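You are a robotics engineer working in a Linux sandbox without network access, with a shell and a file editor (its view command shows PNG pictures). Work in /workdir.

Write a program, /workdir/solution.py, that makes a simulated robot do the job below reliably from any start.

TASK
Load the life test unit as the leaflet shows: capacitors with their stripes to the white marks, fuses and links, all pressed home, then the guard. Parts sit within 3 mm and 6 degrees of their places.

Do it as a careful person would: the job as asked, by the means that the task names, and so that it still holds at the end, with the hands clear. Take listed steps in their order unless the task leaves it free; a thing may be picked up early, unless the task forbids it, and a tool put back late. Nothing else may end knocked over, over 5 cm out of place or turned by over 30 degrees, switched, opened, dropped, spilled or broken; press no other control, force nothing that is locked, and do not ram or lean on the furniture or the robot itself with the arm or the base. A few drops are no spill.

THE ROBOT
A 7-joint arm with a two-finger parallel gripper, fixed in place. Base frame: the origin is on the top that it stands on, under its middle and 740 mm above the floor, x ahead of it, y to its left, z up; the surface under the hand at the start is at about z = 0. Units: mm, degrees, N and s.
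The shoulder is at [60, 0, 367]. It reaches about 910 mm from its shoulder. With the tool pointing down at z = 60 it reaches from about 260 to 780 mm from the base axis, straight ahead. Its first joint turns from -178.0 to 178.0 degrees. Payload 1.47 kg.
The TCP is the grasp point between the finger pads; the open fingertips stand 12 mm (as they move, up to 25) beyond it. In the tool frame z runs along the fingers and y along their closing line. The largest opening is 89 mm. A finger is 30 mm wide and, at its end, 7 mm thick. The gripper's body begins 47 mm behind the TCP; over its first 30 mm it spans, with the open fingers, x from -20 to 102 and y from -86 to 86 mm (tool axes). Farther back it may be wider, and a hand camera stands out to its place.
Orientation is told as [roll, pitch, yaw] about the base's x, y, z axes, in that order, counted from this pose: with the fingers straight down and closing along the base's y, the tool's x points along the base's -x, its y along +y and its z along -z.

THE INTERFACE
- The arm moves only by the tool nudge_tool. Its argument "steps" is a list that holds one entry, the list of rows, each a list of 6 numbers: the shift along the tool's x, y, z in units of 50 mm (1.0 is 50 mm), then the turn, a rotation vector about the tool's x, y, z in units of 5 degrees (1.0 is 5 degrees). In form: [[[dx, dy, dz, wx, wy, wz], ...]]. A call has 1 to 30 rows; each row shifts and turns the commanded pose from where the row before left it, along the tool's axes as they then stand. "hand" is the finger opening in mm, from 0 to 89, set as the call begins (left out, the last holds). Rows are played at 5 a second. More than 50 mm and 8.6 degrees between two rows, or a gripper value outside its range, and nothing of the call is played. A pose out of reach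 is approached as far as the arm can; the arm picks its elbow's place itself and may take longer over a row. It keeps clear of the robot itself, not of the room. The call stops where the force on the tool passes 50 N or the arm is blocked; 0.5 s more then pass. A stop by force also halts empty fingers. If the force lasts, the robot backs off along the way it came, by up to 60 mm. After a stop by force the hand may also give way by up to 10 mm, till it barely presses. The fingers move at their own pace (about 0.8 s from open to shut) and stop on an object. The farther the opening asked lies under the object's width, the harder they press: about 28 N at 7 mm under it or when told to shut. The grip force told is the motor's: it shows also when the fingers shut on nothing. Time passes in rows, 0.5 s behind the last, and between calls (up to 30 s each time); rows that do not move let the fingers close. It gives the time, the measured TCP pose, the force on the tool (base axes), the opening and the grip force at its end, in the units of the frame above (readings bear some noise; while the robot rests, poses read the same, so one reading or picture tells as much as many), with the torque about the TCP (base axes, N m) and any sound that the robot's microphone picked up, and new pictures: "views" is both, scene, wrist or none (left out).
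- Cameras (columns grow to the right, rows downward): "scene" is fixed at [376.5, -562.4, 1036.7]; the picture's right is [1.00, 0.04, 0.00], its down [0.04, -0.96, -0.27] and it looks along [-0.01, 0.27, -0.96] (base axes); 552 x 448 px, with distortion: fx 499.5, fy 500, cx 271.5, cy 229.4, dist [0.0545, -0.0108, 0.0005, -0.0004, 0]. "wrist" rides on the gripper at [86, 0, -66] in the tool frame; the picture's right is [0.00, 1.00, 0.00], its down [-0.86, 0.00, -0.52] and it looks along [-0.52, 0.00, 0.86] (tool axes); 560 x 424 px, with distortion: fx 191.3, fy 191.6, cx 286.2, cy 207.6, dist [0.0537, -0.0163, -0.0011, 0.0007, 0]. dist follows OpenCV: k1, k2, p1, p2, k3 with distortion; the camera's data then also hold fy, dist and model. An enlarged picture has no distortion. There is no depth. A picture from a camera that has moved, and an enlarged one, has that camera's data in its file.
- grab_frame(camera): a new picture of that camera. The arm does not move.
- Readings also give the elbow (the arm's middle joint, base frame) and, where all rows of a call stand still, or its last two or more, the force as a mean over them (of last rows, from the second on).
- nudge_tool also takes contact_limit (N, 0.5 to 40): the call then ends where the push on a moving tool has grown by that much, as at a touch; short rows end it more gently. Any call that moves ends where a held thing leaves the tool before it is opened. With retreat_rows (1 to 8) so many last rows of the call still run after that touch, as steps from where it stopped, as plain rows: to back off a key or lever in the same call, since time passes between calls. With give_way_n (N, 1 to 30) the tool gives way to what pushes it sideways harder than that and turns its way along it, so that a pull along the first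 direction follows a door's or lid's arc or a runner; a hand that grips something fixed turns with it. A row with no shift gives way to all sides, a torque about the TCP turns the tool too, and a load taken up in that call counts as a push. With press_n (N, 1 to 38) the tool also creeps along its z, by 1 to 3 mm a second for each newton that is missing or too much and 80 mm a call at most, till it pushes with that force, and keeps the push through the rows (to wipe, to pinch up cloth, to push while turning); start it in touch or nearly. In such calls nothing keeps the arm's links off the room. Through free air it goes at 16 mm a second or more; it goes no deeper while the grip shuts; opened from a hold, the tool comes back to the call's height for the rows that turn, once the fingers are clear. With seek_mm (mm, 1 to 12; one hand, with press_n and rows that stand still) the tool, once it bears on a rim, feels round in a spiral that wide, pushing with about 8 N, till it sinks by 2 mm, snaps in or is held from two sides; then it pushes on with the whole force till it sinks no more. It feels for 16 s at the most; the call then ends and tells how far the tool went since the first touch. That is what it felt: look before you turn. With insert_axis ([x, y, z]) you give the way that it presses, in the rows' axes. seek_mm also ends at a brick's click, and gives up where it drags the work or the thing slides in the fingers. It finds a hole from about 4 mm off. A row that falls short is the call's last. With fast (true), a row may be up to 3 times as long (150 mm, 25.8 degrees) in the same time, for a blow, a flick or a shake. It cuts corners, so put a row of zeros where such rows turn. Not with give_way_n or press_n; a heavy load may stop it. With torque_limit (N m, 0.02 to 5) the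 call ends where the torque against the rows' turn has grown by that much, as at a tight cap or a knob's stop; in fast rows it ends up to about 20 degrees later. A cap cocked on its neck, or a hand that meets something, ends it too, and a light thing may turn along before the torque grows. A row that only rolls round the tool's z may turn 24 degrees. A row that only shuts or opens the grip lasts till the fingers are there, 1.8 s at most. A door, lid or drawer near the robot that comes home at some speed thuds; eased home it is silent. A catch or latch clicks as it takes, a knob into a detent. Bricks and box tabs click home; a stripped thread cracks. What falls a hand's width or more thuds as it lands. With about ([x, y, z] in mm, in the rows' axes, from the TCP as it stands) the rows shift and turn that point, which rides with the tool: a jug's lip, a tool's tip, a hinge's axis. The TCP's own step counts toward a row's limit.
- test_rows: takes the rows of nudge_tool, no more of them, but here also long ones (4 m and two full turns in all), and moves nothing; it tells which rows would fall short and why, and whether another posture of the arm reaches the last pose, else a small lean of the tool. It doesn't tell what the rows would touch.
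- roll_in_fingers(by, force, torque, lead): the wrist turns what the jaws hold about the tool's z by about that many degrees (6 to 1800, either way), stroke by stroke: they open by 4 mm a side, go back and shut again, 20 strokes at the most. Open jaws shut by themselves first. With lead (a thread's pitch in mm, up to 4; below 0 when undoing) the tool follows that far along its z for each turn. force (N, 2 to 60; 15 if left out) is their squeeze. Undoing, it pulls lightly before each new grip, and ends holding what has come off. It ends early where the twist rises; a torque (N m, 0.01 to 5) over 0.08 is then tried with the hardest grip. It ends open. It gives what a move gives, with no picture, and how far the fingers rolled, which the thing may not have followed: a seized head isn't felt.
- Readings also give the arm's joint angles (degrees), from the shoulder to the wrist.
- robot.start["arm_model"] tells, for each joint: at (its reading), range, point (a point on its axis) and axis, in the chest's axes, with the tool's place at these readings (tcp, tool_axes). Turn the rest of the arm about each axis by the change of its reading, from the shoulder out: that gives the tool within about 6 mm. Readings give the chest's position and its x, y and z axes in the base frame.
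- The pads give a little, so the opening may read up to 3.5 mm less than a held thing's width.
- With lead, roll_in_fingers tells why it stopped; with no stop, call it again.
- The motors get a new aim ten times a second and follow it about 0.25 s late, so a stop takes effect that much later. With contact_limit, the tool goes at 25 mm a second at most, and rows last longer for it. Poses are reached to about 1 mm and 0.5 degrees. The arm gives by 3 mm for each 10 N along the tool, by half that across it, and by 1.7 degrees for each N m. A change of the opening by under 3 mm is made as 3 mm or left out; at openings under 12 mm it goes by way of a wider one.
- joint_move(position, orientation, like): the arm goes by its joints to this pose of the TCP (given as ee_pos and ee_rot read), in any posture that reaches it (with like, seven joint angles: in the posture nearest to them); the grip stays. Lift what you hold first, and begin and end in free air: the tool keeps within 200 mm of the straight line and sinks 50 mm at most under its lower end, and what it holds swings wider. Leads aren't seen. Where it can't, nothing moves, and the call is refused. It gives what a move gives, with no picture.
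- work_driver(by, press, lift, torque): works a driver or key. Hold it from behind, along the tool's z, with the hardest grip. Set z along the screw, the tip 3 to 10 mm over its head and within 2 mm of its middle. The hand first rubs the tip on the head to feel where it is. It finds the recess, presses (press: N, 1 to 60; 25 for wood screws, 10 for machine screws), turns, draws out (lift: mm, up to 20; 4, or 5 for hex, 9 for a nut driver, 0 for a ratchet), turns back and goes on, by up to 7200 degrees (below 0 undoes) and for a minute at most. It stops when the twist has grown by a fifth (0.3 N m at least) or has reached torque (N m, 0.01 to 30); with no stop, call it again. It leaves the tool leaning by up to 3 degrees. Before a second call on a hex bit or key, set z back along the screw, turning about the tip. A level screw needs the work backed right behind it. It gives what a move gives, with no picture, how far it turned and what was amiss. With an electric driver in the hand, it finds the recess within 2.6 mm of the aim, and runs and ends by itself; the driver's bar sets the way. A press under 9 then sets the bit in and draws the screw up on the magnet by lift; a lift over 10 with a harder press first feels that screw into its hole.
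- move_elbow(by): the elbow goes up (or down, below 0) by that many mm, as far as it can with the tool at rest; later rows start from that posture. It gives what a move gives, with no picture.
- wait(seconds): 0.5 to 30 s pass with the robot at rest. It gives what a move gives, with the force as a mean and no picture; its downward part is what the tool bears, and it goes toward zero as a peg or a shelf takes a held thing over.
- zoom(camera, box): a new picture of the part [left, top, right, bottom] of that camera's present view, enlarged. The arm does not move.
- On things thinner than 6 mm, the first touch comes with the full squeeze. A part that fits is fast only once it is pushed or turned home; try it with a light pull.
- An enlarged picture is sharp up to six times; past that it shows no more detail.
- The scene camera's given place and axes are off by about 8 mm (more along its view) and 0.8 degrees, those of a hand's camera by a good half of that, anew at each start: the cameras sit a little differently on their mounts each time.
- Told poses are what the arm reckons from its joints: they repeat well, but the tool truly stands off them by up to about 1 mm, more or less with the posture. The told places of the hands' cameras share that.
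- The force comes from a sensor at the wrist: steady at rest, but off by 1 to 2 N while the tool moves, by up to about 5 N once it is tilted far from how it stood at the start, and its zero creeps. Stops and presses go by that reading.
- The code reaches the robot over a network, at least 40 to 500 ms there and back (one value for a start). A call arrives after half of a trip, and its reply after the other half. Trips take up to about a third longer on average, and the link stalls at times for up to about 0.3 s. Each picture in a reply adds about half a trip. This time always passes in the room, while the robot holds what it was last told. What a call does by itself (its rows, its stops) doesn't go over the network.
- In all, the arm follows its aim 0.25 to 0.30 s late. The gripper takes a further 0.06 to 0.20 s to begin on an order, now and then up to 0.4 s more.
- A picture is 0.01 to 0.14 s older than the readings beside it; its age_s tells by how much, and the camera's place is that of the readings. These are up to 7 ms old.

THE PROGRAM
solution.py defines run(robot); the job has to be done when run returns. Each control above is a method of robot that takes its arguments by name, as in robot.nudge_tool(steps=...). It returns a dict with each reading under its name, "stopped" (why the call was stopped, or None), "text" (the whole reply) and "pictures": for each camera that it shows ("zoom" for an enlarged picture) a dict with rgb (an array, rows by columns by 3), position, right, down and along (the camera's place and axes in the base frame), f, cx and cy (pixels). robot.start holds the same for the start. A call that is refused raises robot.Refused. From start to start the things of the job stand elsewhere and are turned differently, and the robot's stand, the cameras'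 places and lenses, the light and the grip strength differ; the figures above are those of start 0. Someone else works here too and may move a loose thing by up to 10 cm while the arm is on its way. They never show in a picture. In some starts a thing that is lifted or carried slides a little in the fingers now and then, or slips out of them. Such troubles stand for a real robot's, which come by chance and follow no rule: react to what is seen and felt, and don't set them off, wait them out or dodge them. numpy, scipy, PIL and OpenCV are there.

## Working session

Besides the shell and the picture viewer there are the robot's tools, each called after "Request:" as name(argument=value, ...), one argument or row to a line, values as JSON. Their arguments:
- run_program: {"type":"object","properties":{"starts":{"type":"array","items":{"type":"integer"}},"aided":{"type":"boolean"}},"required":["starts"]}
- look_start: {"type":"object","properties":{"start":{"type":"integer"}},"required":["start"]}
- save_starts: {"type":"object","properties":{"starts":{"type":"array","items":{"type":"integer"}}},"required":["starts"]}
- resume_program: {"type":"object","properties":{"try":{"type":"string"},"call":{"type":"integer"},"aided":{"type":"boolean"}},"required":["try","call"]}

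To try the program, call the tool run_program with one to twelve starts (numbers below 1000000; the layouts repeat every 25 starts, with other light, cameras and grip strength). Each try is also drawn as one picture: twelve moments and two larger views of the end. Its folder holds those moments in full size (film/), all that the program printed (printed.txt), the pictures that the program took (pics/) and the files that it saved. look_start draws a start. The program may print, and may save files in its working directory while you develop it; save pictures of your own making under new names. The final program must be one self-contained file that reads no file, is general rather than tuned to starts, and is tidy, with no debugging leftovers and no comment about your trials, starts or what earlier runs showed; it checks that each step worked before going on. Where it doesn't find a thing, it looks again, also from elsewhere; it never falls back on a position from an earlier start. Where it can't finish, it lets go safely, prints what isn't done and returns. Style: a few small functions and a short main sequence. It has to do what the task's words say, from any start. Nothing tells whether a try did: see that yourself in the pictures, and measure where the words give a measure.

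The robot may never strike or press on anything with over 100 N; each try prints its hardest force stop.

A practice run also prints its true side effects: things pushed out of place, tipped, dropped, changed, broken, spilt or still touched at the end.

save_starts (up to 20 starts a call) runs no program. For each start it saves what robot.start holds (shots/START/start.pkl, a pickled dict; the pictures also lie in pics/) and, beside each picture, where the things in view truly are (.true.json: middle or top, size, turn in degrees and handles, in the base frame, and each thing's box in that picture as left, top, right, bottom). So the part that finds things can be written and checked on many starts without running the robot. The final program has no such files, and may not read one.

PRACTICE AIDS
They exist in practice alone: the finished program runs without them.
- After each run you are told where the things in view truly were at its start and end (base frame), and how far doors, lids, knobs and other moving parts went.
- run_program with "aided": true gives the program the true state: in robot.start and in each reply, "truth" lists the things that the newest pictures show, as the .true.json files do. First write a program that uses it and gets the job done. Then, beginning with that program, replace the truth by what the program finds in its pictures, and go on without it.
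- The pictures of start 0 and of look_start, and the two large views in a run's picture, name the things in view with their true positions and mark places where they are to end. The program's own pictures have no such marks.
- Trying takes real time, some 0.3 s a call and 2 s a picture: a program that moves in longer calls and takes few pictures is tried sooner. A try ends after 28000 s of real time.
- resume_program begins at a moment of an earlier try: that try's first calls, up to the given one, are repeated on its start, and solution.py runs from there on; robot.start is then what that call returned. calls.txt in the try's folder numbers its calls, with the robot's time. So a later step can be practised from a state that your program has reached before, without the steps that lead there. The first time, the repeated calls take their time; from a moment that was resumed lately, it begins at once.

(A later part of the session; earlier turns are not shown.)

```bash
cd /workdir; cat src/i_work.py src/j_job.py
```

```text
# ---------------------------------------------------------------- handling a part

def resting(T):
    """A prior for a part that lies as before, but may have been shifted and turned on the bench."""
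    def residuals(poses, trust):
        change = poses - T
        return np.c_[1.5 * change[:, 2, 3], 15 * change[:, 2, :3], 0.1 * trust * change[:, :2, 3], 3 * trust * change[:, 0, :3]]
    return residuals


def clamped(kind, tool, grip, lens):
    """A prior for a part that is squared by the pads, but may have slid and turned between them."""
    ray = inverse(grip)[:3, 3] - lens

    def residuals(poses, trust):
        held = inverse(tool) @ poses
        change = held - inverse(grip)
        square = held[:, 1, 2:3] if kind.family == "capacitor" else (held[:, :3, :3] @ grip[:3, 1])[:, ::2]
        return np.c_[20 * square, change[:, :3, 3] * [0.25 * trust, 0.2, 0.25 * trust], 1.8 * trust * change[:, :3, 3] @ ray / norm(ray),
                     25 * trust * change[:, :3, 2], 1.5 * trust * change[:, :3, 0]]
    return residuals


class Worker:
    """Takes parts up, puts them down and presses them home."""

    def __init__(self, bench):
        self.bench, self.hand, self.eye = bench, bench.hand, bench.eye
        self.part = self.grip = self.first_grip = self.width = None
        self.way_out, self.misses = UP, []

    @property
    def held_pose(self):
        return self.hand.pose @ inverse(self.grip)

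    def glide(self, target, pace=20.0):
        """A straight move that has to meet nothing."""
        stopped = self.hand.line(target, pace, contact_limit=7)
        if stopped:
            raise Setback(f"the hand met something: {stopped}")

    def settle(self, target):
        """Go to the target, and once more by what is then missing."""
        self.glide(target)
        self.hand.rest()
        far, angle = apart(self.hand.pose, target)
        note("settle", untwist(inverse(target) @ self.hand.pose).round(2))
        if far > 3 or angle > 2:
            raise Setback("the hand did not get to its place")
        if far > 0.6 or angle > 0.4:
            self.hand.aim = self.hand.pose
            self.glide(target)

    def take(self, part, move):
        hand = self.hand
        hand.grip(move.opening)
        hand.travel(pose(p=move.way_in * HOVER) @ part.pose @ move.grip, self.bench.solids(), move.postures[0])
        hand.rest()
        view = self.eye.snap(part.place, 100 if part.kind is GUARD else 80)
        fit = refit(view, part.kind, part.pose, resting(part.pose), 2)
        far, angle = apart(part.pose, fit.pose)
        note("hover", part.kind, fit, far, angle, [view])
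        if fit.support < 0.45 or far > 3.5 or angle > 7:
            raise Moved(part)
        part.pose = pose(p=(fit.pose - part.pose)[:3, 3] * [1, 1, 0]) @ part.pose
        tool, self.way_out = part.pose @ move.grip, move.way_in
        self.misses.append(tool)
        stopped = hand.line(pose(p=move.way_in * 8) @ tool, contact_limit=4) or hand.line(tool, 1.5, contact_limit=3)
        note("down", stopped, (hand.pose - tool)[:3, 3], hand.reading["ft_force"])
        if (hand.pose - tool)[:3, 3] @ move.way_in > 3:
            raise Setback("the fingers landed on something")
        if stopped:
            hand.line(pose(p=0.8 * move.way_in) @ hand.pose)
        hand.grip(0)
        note("grip", hand.width, move.width, hand.reading["grasp_force"], hand.reading["ft_force"])
        if not -3.5 < hand.width - move.width < 2:
            raise Setback("the grip is not on the part")
        self.part, self.width = part, hand.width
        self.bench.parts.remove(part)
        self.hold(inverse(part.pose) @ hand.pose)
        self.first_grip = self.grip
        hand.line(pose(p=move.way_in * 12) @ hand.aim, 3)
        hand.line(pose(p=move.way_in * (HOVER - 12)) @ hand.aim, 10)
        self.check_hold()
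        self.misses.pop()

    def hold(self, grip):
        self.grip = grip
        corners = grid(*[np.linspace(-1, 1, 7 if self.part.kind is GUARD else 3)] * 3)
        points = [apply(solid.pose, corners * solid.half) for solid in part_solids(self.part.kind, inverse(grip))]
        self.hand.load = np.insert(np.vstack(points), 3, 1.0, axis=1)

    def check_hold(self):
        """See how the part sits in the fingers now."""
        self.hand.rest()
        if self.hand.width < self.width - 3:
            raise Setback("the part has slipped out")
        kind, expected = self.part.kind, self.hand.pose @ inverse(self.first_grip)
        view = self.eye.snap(expected[:3, 3], 70)
        tool = self.eye.tool_at(view)
        fit = refit(view, kind, expected, clamped(kind, tool, self.first_grip, self.eye.on_tool[:3, 3]), 3)
        note("held", kind, fit, untwist(inverse(expected) @ fit.pose).round(1), [view])
        if fit.support < 0.5:
            raise Setback("the part in the fingers can't be made out")
        self.hold(inverse(fit.pose) @ tool)
        far, angle = apart(self.first_grip, self.grip)
        if far > 2.5 or angle > 4:
            self.first_grip = self.grip

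    def carry(self, move, back=0):
        """Bring the held part over its goal, or so much farther back along the tool."""
        hand = self.hand
        above = shift(z=HOVER - back / 2) @ move.goal @ self.grip @ shift(z=-back)
        (posture,), (arrived,) = hand.arm.solve(above[None], move.postures[1][None], 15)
        hand.travel(above, self.bench.solids(), posture if arrived else None)
        self.way_out = UP
        self.check_hold()

    def sight_socket(self, socket):
        """The socket's offset as seen from this posture, and the covariance of what stays unsure in the aim."""
        unit = self.bench.unit
        middle = apply(unit, [socket[1:]])[0]
        view = self.eye.snap(middle, 90)
        points, pixels = spot(view, unit, socket_landmarks(socket), 4)
        ray = middle - view.pose[:3, 3]
        along = np.outer(ray[:2], ray[:2]) / norm(ray) ** 2
        offset, spread = np.zeros(2), 1.0 * np.eye(2) + 1.5 * along
        if len(points):
            seen = np.mean([view.at_height(u, p[2]) - p for p, u in zip(apply(unit, points), pixels)], 0)[:2]
            offset, spread = seen - (1 - ramp(-ray[2] / norm(ray), 0.4, 0.7)) * along @ seen, 0.3 * np.eye(2) + 1.5 * along
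        note("sight", socket, len(points), offset, -ray[2] / norm(ray), [view])
        return shift(*offset), spread

    def feel_in(self, goal, rim, play, spread):
        """Peck lightly at the likeliest places till the part sinks in; a miss stands `rim` mm above the goal."""
        hand, places = self.hand, grid(*[np.arange(-4.5, 4.6, 0.25)] * 2)
        chance = (1 + (places @ np.linalg.inv(spread) * places).sum(1) / 5) ** -3.5
        covers = np.exp(-0.5 * (norm(places[:, None] - places) / (0.8 * play)) ** 2)
        self.glide(shift(z=rim + 18) @ goal @ self.grip)
        self.settle(shift(z=rim + 3.5) @ goal @ self.grip)
        for peck in range(PECKS):
            aim = shift(*places[(covers @ chance).argmax()]) @ goal @ self.grip
            if peck:
                hand.line(shift(z=1.5) @ hand.aim)
                if peck % 10 == 0:
                    self.check_hold()
                hand.aim = hand.pose
                hand.line(pose(p=(aim - hand.pose)[:3, 3] * [1, 1, 0]) @ pose(aim[:3, :3], hand.pose[:3, 3]))
            hand.line(shift(z=rim - 4.5) @ aim, 0.6, contact_limit=1.5)
            at = (self.held_pose - goal)[:3, 3]
            note("peck", at, bool(hand.reading["stopped"]), hand.reading["ft_force"])
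            if at[2] < rim - 3:
                return
            if at[2] > rim + 3 or hand.width < self.width - 3:
                break
            chance *= 1 - 0.9 * np.exp(-0.5 * (norm(places - at[:2]) / play) ** 4)
        raise Setback(f"the {name_of(self.part.kind)} does not go in")

    def sink(self, goal, force):
        """Lower the held part till it bears, a little past the goal at most; tells how high it stays."""
        self.hand.line(shift(z=(goal - self.held_pose)[2, 3] - 3) @ self.hand.pose, 0.8, contact_limit=force)
        note("sink", (self.held_pose - goal)[:3, 3], bool(self.hand.reading["stopped"]), self.hand.reading["ft_force"])
        return (self.held_pose - goal)[2, 3]

    def release(self, way):
        hand, part = self.hand, self.part
        part.pose = self.held_pose
        hand.grip(self.width + 7)
        self.part, self.way_out, hand.load = None, way, hand.load[:0]
        self.bench.parts.append(part)
        self.glide(pose(p=way * HOVER) @ hand.pose)

    def set_down(self, part, move):
        """Move a part to a ring or to a free place."""
        self.take(part, move)
        self.carry(move)
        if part.kind.family == "capacitor" and move.goal[2, 2] > 0.9:
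            self.feel_in(move.goal, part.kind.pin_length, 2.0, 1.5 * np.eye(2))
        else:
            self.glide(shift(z=7) @ move.goal @ self.grip)
        if self.sink(move.goal, 2) > 3:
            raise Setback(f"the {name_of(part.kind)} does not come down on its place")
        self.release(move.way_out)

    def plug(self, part, move, socket):
        """Bring a part into its socket, as deep as the grip allows."""
        self.take(part, move)
        self.carry(move, 40)
        offset, spread = self.sight_socket(socket)
        goal = offset @ move.goal
        if part.kind.family == "capacitor":
            self.feel_in(goal, COLLAR_TOP - PCB_TOP, 1.0, spread)
        else:
            self.feel_in(goal, LEAD_IN, 0.6, spread)
        self.sink(goal, 14 if lean_of(self.hand.pose) < 25 else 3.5)
        self.release(move.way_out)

    def press(self, part, socket):
        """Press a part home with the shut fingertips; tells whether it went down to its seat."""
        hand, home, solids = self.hand, seat(self.bench.unit, socket), self.bench.solids()
        tools = home @ shift(z=part.kind.size[2] / 2 + fingertip(0)) @ turn("z", [90, 270, 60, 120, 240, 300, 0, 180]) @ pose(DOWN)
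        postures, costs = hand.arm.postures(shift(z=HOVER) @ tools, solids, hand.joints)
        best = np.argmin(costs + [0, 0, 0.2, 0.2, 0.2, 0.2, 1, 1])
        hand.travel(shift(z=HOVER) @ tools[best], solids, postures[best] if np.isfinite(costs[best]) else None)
        self.way_out = UP
        hand.grip(0)
        note("before press", [self.eye.snap(home[:3, 3], 80)])
        self.glide(shift(z=15) @ tools[best])
        hand.line(shift(z=-4) @ tools[best], 1.5, contact_limit=3)
        note("touch", (hand.pose - tools[best])[:3, 3], hand.reading["ft_force"])
        if not hand.reading["stopped"]:
            raise Setback(f"the {name_of(part.kind)} is not in its socket")
        hand.call("nudge_tool", steps=[[[0] * 6] * 12], press_n=38)
        height, force = (hand.pose - tools[best])[2, 3], hand.reading["ft_force"][2]
        note("pressed", (hand.pose - tools[best])[:3, 3], hand.reading["ft_force"], hand.reading["stopped"], hand.reading["text"].split("chest axes")[-1][70:])
        hand.line(shift(z=20) @ hand.aim, 8)
        hand.aim = hand.pose
        hand.line(shift(z=HOVER) @ tools[best])
        hand.rest()
        view = self.eye.snap(home[:3, 3], 80)
        fit = refit(view, part.kind, home, resting(home), 2)
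        note("home", part.kind, fit, untwist(inverse(home) @ fit.pose).round(1), [view])
        return abs(height) < 2.2 and force > 30

    def cover(self, guard, move):
        """Set the guard down between its tabs."""
        self.take(guard, move)
        self.carry(move)
        self.settle(shift(z=14) @ move.goal @ self.grip)
        height = self.sink(move.goal, 6)
        if height > 2.5:
            raise Setback("the guard does not go down between its tabs")
        self.release(move.way_out)

    def back_off(self):
        """After a setback: lay a held part back where it was taken, let go and lift the hand clear."""
        hand = self.hand
        hand.aim = hand.pose
        if self.part and hand.width > self.width - 3:
            with suppress(Setback):
                hand.line(shift(z=25) @ hand.pose, 5)
                hand.travel(shift(z=HOVER) @ self.part.pose @ self.grip, self.bench.solids())
            self.sink(self.part.pose, 2)
            self.way_out = UP
        self.part, hand.load = None, hand.load[:0]
        hand.grip(min(hand.width + 7, 89))
        hand.line(pose(p=self.way_out * HOVER) @ hand.pose, contact_limit=10)


# ---------------------------------------------------------------- deciding the next move

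def free_of(kind, goals, solids, gap):
    """Those goals at which the part keeps this gap from the solids."""
    points = np.vstack([apply(solid.pose, grid(*[np.linspace(-1, 1, 5)] * 3) * solid.half) for solid in part_solids(kind, np.eye(4))])
    return goals[clearance(apply(goals, points), np.zeros(len(points)), solids) > gap]


def socket_goals(unit, socket):
    """A capacitor goes to its seat in the grip; a fuse or link, either way round, only with the ends of its pins."""
    home = seat(unit, socket)
    if socket.kind.family == "capacitor":
        return home[None], np.zeros(1), 16
    return home @ shift(z=socket.kind.pin_length - LEAD_IN) @ turn("z", [0, 180]), np.zeros(2), 60


def ring_goals(bench, part):
    """Upright on a free ring, where the hand can then take the capacitor from above."""
    solids = bench.obstacles(part)
    rings = np.array([bench.kit @ shift(x, y, RING_TOP + part.kind.size[2] / 2) for x, y, _ in RINGS])
    rings = free_of(part.kind, rings, solids[len(RINGS):], 4)
    tools = rings @ shift(z=part.kind.size[2] / 2) @ pose(DOWN)
    costs = bench.hand.arm.postures(tools, solids, bench.hand.joints)[1] / 2 + strain(tools) if len(rings) else np.zeros(0)
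    rings, costs = rings[np.isfinite(costs)], costs[np.isfinite(costs)]
    return (rings[:, None] @ turn("z", np.arange(0, 360, 30))).reshape(-1, 4, 4), np.repeat(costs, 12), 60


def rest_goals(bench, part):
    """Lying on a free place of the board, so that the hand can take the part there at a slant from its top end."""
    kind, solids = part.kind, bench.obstacles(part)
    x, y, yaw = grid(np.arange(-315, 316, 30), np.arange(-130, 131, 26), np.arange(0, 360, 30)).T
    places = bench.kit @ flat(x, y, yaw, BOARD_TOP + kind.size[1] / 2)
    places = free_of(kind, places @ turn("x", 90), solids, 16)
    tools = [places @ turn("x", -45) @ turn("z", 90) @ pose(DOWN) @ shift(z=-22) @ turn("z", roll) for roll in (0, 180)]
    gaps = [hand_gaps(shift(z=8) @ tool, np.full(len(tool), kind.size[0]), 14, solids, False) for tool in tools]
    costs = strain(tools[0]) + 4 * ramp(gaps[0], 8, 0) + 4 * ramp(gaps[1], 8, 0) + norm(places[:, :3, 3] - part.place) / 400
    best = np.argsort(costs + 0.5 * RANDOM.random(len(costs)))[:24]
    rolls = turn("z", np.arange(0, 360, 15) - levelling(kind, part.pose) if kind.family == "capacitor" else [0, 180])
    return (places[best, None] @ rolls).reshape(-1, 4, 4), np.repeat(costs[best], len(rolls)), 60


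def guard_rest_goals(bench, guard):
    x, y, yaw = grid(np.arange(-280, 281, 35), np.arange(-110, 111, 22), np.arange(0, 360, 90)).T
    places = bench.kit @ flat(x, y, yaw, BOARD_TOP + GUARD_DROP)
    places = free_of(GUARD, places[norm(places[:, :3, 3] - guard.place) > 90], bench.obstacles(guard), 8)
    return places, norm(places[:, :3, 3] - guard.place) / 200, 25


def plan(worker, part, goals, *left_out):
    bench, (poses, costs, most_lean) = worker.bench, goals
    if not len(poses):
        return None
    return plan_move(worker.hand, part.kind, part.pose, poses, costs, most_lean, bench.floor(), bench.obstacles(part, *left_out), worker.misses)


def cheapest(worker, parts, goals_for):
    """The part with the cheapest move to its goals, and that move."""
    moves = [(part, plan(worker, part, goals_for(part))) for part in parts]
    return min(((part, move) for part, move in moves if move), key=lambda pair: pair[1].cost, default=None)


def neighbours_in_the_way(bench, parts):
    """The other loose things close to these parts, nearest first."""
    def gap(other):
        return min(distance(solid, part.place) for solid in part_solids(other.kind, other.pose) for part in parts if part is not other)

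    return sorted((other for other in bench.parts if parts != [other] and gap(other) < 70), key=gap)


def next_move(worker, socket):
    """The part to move next, its move, and whether that ends in the socket."""
    bench = worker.bench
    parts = bench.loose(socket.kind)

    def to_rest(part):
        return guard_rest_goals(bench, part) if part.kind is GUARD else rest_goals(bench, part)

    direct = cheapest(worker, parts, lambda part: socket_goals(bench.unit, socket))
    if direct:
        return *direct, True
    choice = socket.kind.family == "capacitor" and cheapest(worker, parts, lambda part: ring_goals(bench, part))
    choice = choice or cheapest(worker, parts, to_rest)
    for other in [] if choice else neighbours_in_the_way(bench, parts):
        choice = choice or cheapest(worker, [other], to_rest)
    if not choice:
        raise Setback(f"there is no way to take a {name_of(socket.kind)}")
    return *choice, False


# ---------------------------------------------------------------- the job

def fill(worker, socket):
    """Bring a part into this socket, by way of a ring or a free place where needed, and press it home."""
    bench = worker.bench
    for _ in range(8):
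        part, move, last = next_move(worker, socket)
        note("MOVE", socket, part.kind, part.place, last, move.cost, lean_of(part.pose @ move.grip), lean_of(move.goal @ move.grip), move.goal, move.width, move.opening)
        try:
            if not last:
                worker.set_down(part, move)
                if part.pose[2, 2] < 0.9 or part.kind is GUARD:
                    bench.remeasure(part)
                continue
            before = bench.unit
            if bench.find_unit() > 4:
                raise Setback("the unit has been moved")
            worker.plug(part, move._replace(goal=bench.unit @ inverse(before) @ move.goal), socket)
        except Moved:
            bench.remeasure(part)
            continue
        if worker.press(part, socket):
            bench.parts.remove(part)
            bench.filled.append(socket)
            return
        bench.remeasure(part)
    raise Setback(f"the {name_of(socket.kind)} would not go home")


def cover(worker):
    bench = worker.bench
    if not bench.loose(GUARD):
        raise Setback("the guard is not to be found")
    guard = bench.loose(GUARD)[0]
    bench.remeasure(guard)
    bench.find_unit()
    goals = bench.unit @ flat(0, GUARD_Y, np.array([0, 180]), PCB_TOP + GUARD_DROP)
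    move = plan(worker, guard, (goals, np.zeros(2), 25))
    if not move:
        raise Setback("there is no way to take the guard")
    worker.cover(guard, move)
    bench.remeasure(guard)
    far, angle = apart(goals, guard.pose)
    note("guard", far, angle)
    if far.min() > 2.5 or angle.min() > 3:
        raise Setback("the guard does not sit in its place")


def set_up(worker):
    hand, bench = worker.hand, worker.bench
    hand.line(shift(z=max(0, 380 - hand.pose[2, 3])) @ hand.pose, 40)
    bench.glance()
    bench.calibrate()
    bench.take_stock()


def recover(worker):
    worker.back_off()
    with suppress(Setback):
        worker.bench.find_unit()
    worker.bench.take_stock()


def persist(worker, step, *arguments, tries=6):
    """Try a step till it works, looking everything over after each setback."""
    for _ in range(tries):
        try:
            step(worker, *arguments)
            return True
        except Setback as setback:
            print("Setback:", setback)
            note("SETBACK", setback)
        try:
            recover(worker)
        except Setback as setback:
            note("SETBACK in recovery", setback)
    return False


def run(robot):
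    hand = Hand(robot)
    worker = Worker(Bench(hand, Eye(hand)))
    set_up(worker)
    undone = [name_of(socket.kind) for socket in SOCKETS if not persist(worker, fill, socket)]
    if undone or not persist(worker, cover):
        undone.append("guard")
    hand.line(shift(z=80) @ hand.pose, contact_limit=10)
    print("Not done: " + ", ".join(undone) if undone else "The unit is loaded and its guard is on.")
```

```bash
cd /workdir; cat dev/note.py dev/res.py dev/ns.py dev/lib.py dev/sim.py
```

```text
import time as _time, pickle as _pickle, traceback as _tb
np.set_printoptions(precision=2,suppress=True,linewidth=200)
_N={'n':0,'hand':None}
def _overlay(view,kind,T,size=240,span=62):
    e=Evidence(view,kind,T[:3,3]); _,_,px,run=e.outline(T[None]); c=view.project(T[:3,3]); k=size/(span*e.scale)
    M=np.array([[k,0,size/2-k*c[0]],[0,k,size/2-k*c[1]]]); im=cv2.warpAffine(np.clip(view.rgb,0,255).astype('u1'),M,(size,size),flags=cv2.INTER_AREA)
    for p,r in zip(px,run):
        a,b=((p+s*r-c)*k+size/2 for s in (-.25,.25)); cv2.line(im,tuple(np.round(np.clip(a,-999,999)*16).astype(int)),tuple(np.round(np.clip(b,-999,999)*16).astype(int)),(0,255,0),1,cv2.LINE_AA,4)
    return im
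def _fmt(a):
    if isinstance(a,Kind): return name_of(a)
    if isinstance(a,Fit): return f"at {a.pose[:3,3].round(1)} z{a.pose[:3,2].round(2)} sup {np.round(a.support,2)} col {np.round(a.colour,2)} mar {a.margin:.0f}"
    if isinstance(a,Socket): return f"socket{SOCKETS.index(a)}"
    if isinstance(a,(float,np.floating)): return f"{a:.2f}"
    if isinstance(a,np.ndarray) and a.shape==(4,4): return str(untwist(a).round(1))
    return str(a)
def note(*a):
    views=[v for x in a if isinstance(x,list) for v in x if isinstance(v,View)]
    a=[x for x in a if not(isinstance(x,list) and x and isinstance(x[0],View))]; tag=''
    if views:
        _N['n']+=1; tag=f"[{_N['n']:03d}]"; kind=[x for x in a if isinstance(x,Kind)]; fit=[x for x in a if isinstance(x,Fit)]
        im=np.hstack([_overlay(v,kind[0],fit[0].pose) if fit else np.clip(v.rgb,0,255).astype('u1') for v in views]).copy()
        cv2.putText(im,f"{_N['n']} {a[0]}",(2,12),0,.42,(255,0,255),1,cv2.LINE_AA); cv2.imwrite(f"n{_N['n']:03d}.jpg",im[...,::-1])
    h=_N['hand']; kind=[x for x in a if isinstance(x,Kind)]; fit=[x for x in a if isinstance(x,Fit)]
    if kind and fit and _N.get('truth'):
        k=kind[0]; T=fit[0].pose; c=apply(T,[(0,0,-k.pin_length/2 if k is not GUARD else -24.5)])[0]
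        ts=[t for t in _N['truth'] if k.family in t['name'] and (k.colour in t['name'] or k is GUARD)]
        if ts:
            t=min(ts,key=lambda t:norm(c-t['centre'])); a.append(f"| err {(c-t['centre']).round(1)} tilt {t['tilt']} yaw {t['yaw']:.0f}/{heading(T):.0f}")
    with open('log.txt','a') as f: f.write(f"t{h.reading['time']:.0f} c{_N.get('calls',0)} cpu{_time.process_time():.0f} {tag} "+' '.join(map(_fmt,a))+'\n')
_init,_call=Hand.__init__,Hand.call
def _i(self,robot): _init(self,robot); _N['hand']=self
def _c(self,control,**k):
    _N['calls']=_N.get('calls',0)+1
    r=_call(self,control,**k)
    if r.get('truth'): _N['truth']=r['truth']
    if 'sound' in r['text'] or 'thud' in r['text'] or 'click' in r['text'].replace("brick's click",''): note('SOUND',[l for l in r['text'].split('\n') if 'sound' in l or 'thud' in l or 'click' in l])
    if r.get('stopped') and 'as much as was asked' not in r['stopped']: note('STOPPED',control,r['stopped'][:150])
    return r
Hand.__init__,Hand.call=_i,_c

_persist=persist
def persist(worker,step,*a,**k):
    b,e=worker.bench,worker.eye; tag=str(SOCKETS.index(a[0])) if a else step.__name__
    if not _N.get('saved'): _N['saved']=1; _pickle.dump({k:v for k,v in worker.hand.robot.start.items()},open('start.pkl','wb'))
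    if b.unit is not None:
        _pickle.dump(dict(mount=e.mount,gains=e.gains,unit=b.unit,kit=b.kit,leaf=b.leaflet,level=b.level,parts=[(tuple(p.kind),p.pose) for p in b.parts],filled=[SOCKETS.index(s) for s in b.filled],calls=_N['calls']),open(f'state{tag}.pkl','wb'))
    note('=====',tag,'call',_N.get('calls',0))
    return _persist(worker,step,*a,**k)
import builtins as _b
def print(*a): note('PRINT',*a); (a[0]!='Setback:') and _b.print(*a)
def restore(robot,d,s):
    S=_pickle.load(open(d,'rb')); st=_pickle.load(open(f'/workdir/shots/{s}/start.pkl','rb')); now=robot.start
    class R:
        start=st
        def __getattr__(self,n): return getattr(robot,n)
    hand=Hand(R()); eye=Eye(hand); b=Bench(hand,eye); hand.rest(); hand.aim=hand.pose
    eye.mount,eye.gains,b.unit,b.kit,b.leaflet=S['mount'],S['gains'],S['unit'],S['kit'],S['leaf']
    b.parts=[Part([k for k in KINDS if k[:2]==t[:2]][0],T) for t,T in S['parts']]
    b.filled=[SOCKETS[i] for i in S.get('filled',[])]
    return hand,eye,b
def truth(hand,name,near):
    T=[t for t in hand.call('grab_frame',camera='scene')['truth'] if name in t['name']]
    T=min(T,key=lambda t:norm(np.array(t['centre'])-near)) if T else None
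    note('TRUTH',T and {k:T[k] for k in('centre','yaw','tilt','foot_top_z')})
def shot(eye,P,span,tag): note(tag,[eye.snap(P,span)])
def steps_down(hand,n,d,limit=36,way=-UP):
    for i in range(n):
        r=hand.call('nudge_tool',steps=[[list(way@hand.pose[:3,:3]*d/50)+[0,0,0]]+[[0]*6]*2])
        note('  step',hand.pose[:3,3].round(2),np.round(r['ft_force'],1),r['width'],r['stopped'],r.get('sound',''), 'click' in r['text'])
        if abs(r['ft_force'][2])>limit or r['stopped']: break
import sys,glob,cv2,numpy as np
# ns.py rundir [first last | list]: sheet of note pictures
d=sys.argv[1]; fs=sorted(glob.glob(d+'/n[0-9]*.jpg'))
if len(sys.argv)>2:
    want=set()
    for a in sys.argv[2:]:
        want|=set(range(int(a.split('-')[0]),int(a.split('-')[-1])+1))
    fs=[f for f in fs if int(f[-7:-4]) in want]
rows=[[]];W=1920
for f in fs:
    im=cv2.imread(f)
    if sum(i.shape[1] for i in rows[-1])+im.shape[1]>W: rows.append([])
    rows[-1].append(im)
out=[]
for r in rows:
    h=max(i.shape[0] for i in r); r=np.hstack([np.pad(i,((0,h-i.shape[0]),(0,0),(0,0))) for i in r]); out.append(r)
w=max(r.shape[1] for r in out)
cv2.imwrite('/workdir/dev/a.png',np.vstack([np.pad(r,((0,0),(0,w-r.shape[1]),(0,0))) for r in out]))
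import glob,pickle,json,time,os
for _f in sorted(glob.glob('/workdir/src/[a-y]_*.py')): exec(compile(open(_f).read(),_f,'exec'))
np.set_printoptions(precision=2,suppress=True,linewidth=170)
def wr(n,im): cv2.imwrite('/workdir/dev/'+n,np.ascontiguousarray(np.clip(im,0,255).astype('u1')[:,:,::-1]))
def start_of(s): return pickle.load(open(f'/workdir/shots/{s}/start.pkl','rb'))
def truth_of(s):
    return [t for t in json.load(open(f'/workdir/shots/{s}/pics/000_scene.true.json'))['things']]
def tile(ims,cols):
    ims=list(ims)
    while len(ims)%cols: ims.append(ims[0]*0)
    return np.vstack([np.hstack(ims[i:i+cols]) for i in range(0,len(ims),cols)])
def unpack(d,mount=np.eye(4),gains=1.0):
    R=d['told'][:3,:3]
    return View(dict(rgb=d['rgb'],right=R[:,0],down=R[:,1],along=R[:,2],position=d['told'][:3,3],f=d['f'],cx=d['centre'][0],cy=d['centre'][1]),mount,gains)
def data(s):
    f=sorted(glob.glob(f'/workdir/runs/*_start{s}/data.pkl'))[-1]
    return pickle.load(open(f,'rb'))
ORDER=[GUARD,BLUE,BROWN,BLUE,BROWN,BLUE,BROWN,YELLOW,RED,ORANGE,LINK,LINK]
def overlay(view,kind,T,size=240,span=62,text=''):
    e=Evidence(view,kind,T[:3,3]); _,_,px,run=e.outline(T[None]); c=view.project(T[:3,3]); k=size/(span*e.scale)
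    M=np.array([[k,0,size/2-k*c[0]],[0,k,size/2-k*c[1]]]); im=cv2.warpAffine(np.clip(view.rgb,0,255).astype('u1'),M,(size,size),flags=cv2.INTER_AREA)
    for p,r in zip(px,run):
        a,b=((p+s*r-c)*k+size/2 for s in (-.25,.25)); cv2.line(im,tuple(np.round(a*16).astype(int)),tuple(np.round(b*16).astype(int)),(0,255,0),1,cv2.LINE_AA,4)
    cv2.putText(im,text,(2,12),0,.42,(255,0,255),1,cv2.LINE_AA); return im
def centre_of(kind,T): return apply(T,[(0,0,-kind.pin_length/2 if kind is not GUARD else -24.5)])[0]
def scatter(sets,xr,yr,size=(900,640),step=(.2,.2)):
    im=np.full((size[1],size[0],3),255,'u1'); X=lambda x:((np.asarray(x)-xr[0])/(xr[1]-xr[0])*size[0]).astype(int); Y=lambda y:((yr[1]-np.asarray(y))/(yr[1]-yr[0])*size[1]).astype(int)
    for x in np.arange(np.ceil(xr[0]/step[0]),xr[1]/step[0])*step[0]: cv2.line(im,(int(X(x)),0),(int(X(x)),size[1]),(220,)*3); cv2.putText(im,f'{x:.1f}',(int(X(x)),size[1]-3),0,.4,(0,0,0))
    for y in np.arange(np.ceil(yr[0]/step[1]),yr[1]/step[1])*step[1]: cv2.line(im,(0,int(Y(y))),(size[0],int(Y(y))),(220,)*3); cv2.putText(im,f'{y:.1f}',(0,int(Y(y))),0,.4,(0,0,0))
    for x,y,c in sets:
        for a,b in zip(X(x),Y(y)): cv2.rectangle(im,(int(a),int(b)),(int(a)+1,int(b)+1),c,-1)
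    return im
def note(*a): pass
from lib import *
import sys
cv2.setNumThreads(1)
R=pickle.load(open('fits.pkl','rb'))
class H: pass
def world(s):
    d=data(s); kit,leaf=pickle.load(open('kits.pkl','rb'))[s]
    h=H(); h.arm=Arm(d['start']); h.joints=np.array([0,0,0,80,0,80,0.]); b=Bench(h,None); b.kit=kit; b.leaflet=leaf; b.unit=flat(*d['unit'][:2,3],heading(d['unit']))
    for r in R:
        if r['s']==s:
            T=shift(z=1)@r['T']
            if r['i']==0: T=flat(*T[:2,3],heading(T),72.5)
            b.parts.append(Part(ORDER[r['i']],T))
    return b,Worker(b)
def one(s):
    b,w=world(s); out=[]; T0=time.time()
    for i,so in enumerate(SOCKETS):
        o=f'{i}:'
        for _ in range(6):
            t0=time.time()
            try: part,m,last=next_move(w,so)
            except Setback: o+='NONE'; b.filled.append(so); break
            a,c=part.pose@m.grip,m.goal@m.grip
            o+=('' if part.kind is so.kind else f'({name_of(part.kind)})')+f"{m.cost:.0f}|{lean_of(a):.0f}>{lean_of(c):.0f}"+(('U' if c[2,0]>0 else 'D') if last and i>5 else '')+('!' if m.opening-m.width<10 else '')+(f'({time.time()-t0:.0f}s)' if time.time()-t0>8 else '')
            part.pose=m.goal; w.hand.joints=m.postures[1]
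            if last: b.parts.remove(part); b.filled.append(so); break
            o+='R,' if m.goal[2,2]>.9 else 'L,'
        out.append(o)
    if b.loose(GUARD):
        g=b.loose(GUARD)[0]; m=plan(w,g,(b.unit@flat(0,GUARD_Y,np.array([0,180]),PCB_TOP+GUARD_DROP),np.zeros(2),25)); out.append('G:'+(f'{m.cost:.0f}' if m else 'NONE'))
    print(s,f'[{time.time()-T0:.0f}s]',' '.join(out),flush=True)
if __name__=='__main__':
    from multiprocessing import Pool
    Pool(2).map(one,[int(a) for a in sys.argv[1:]] or range(25),1)
```

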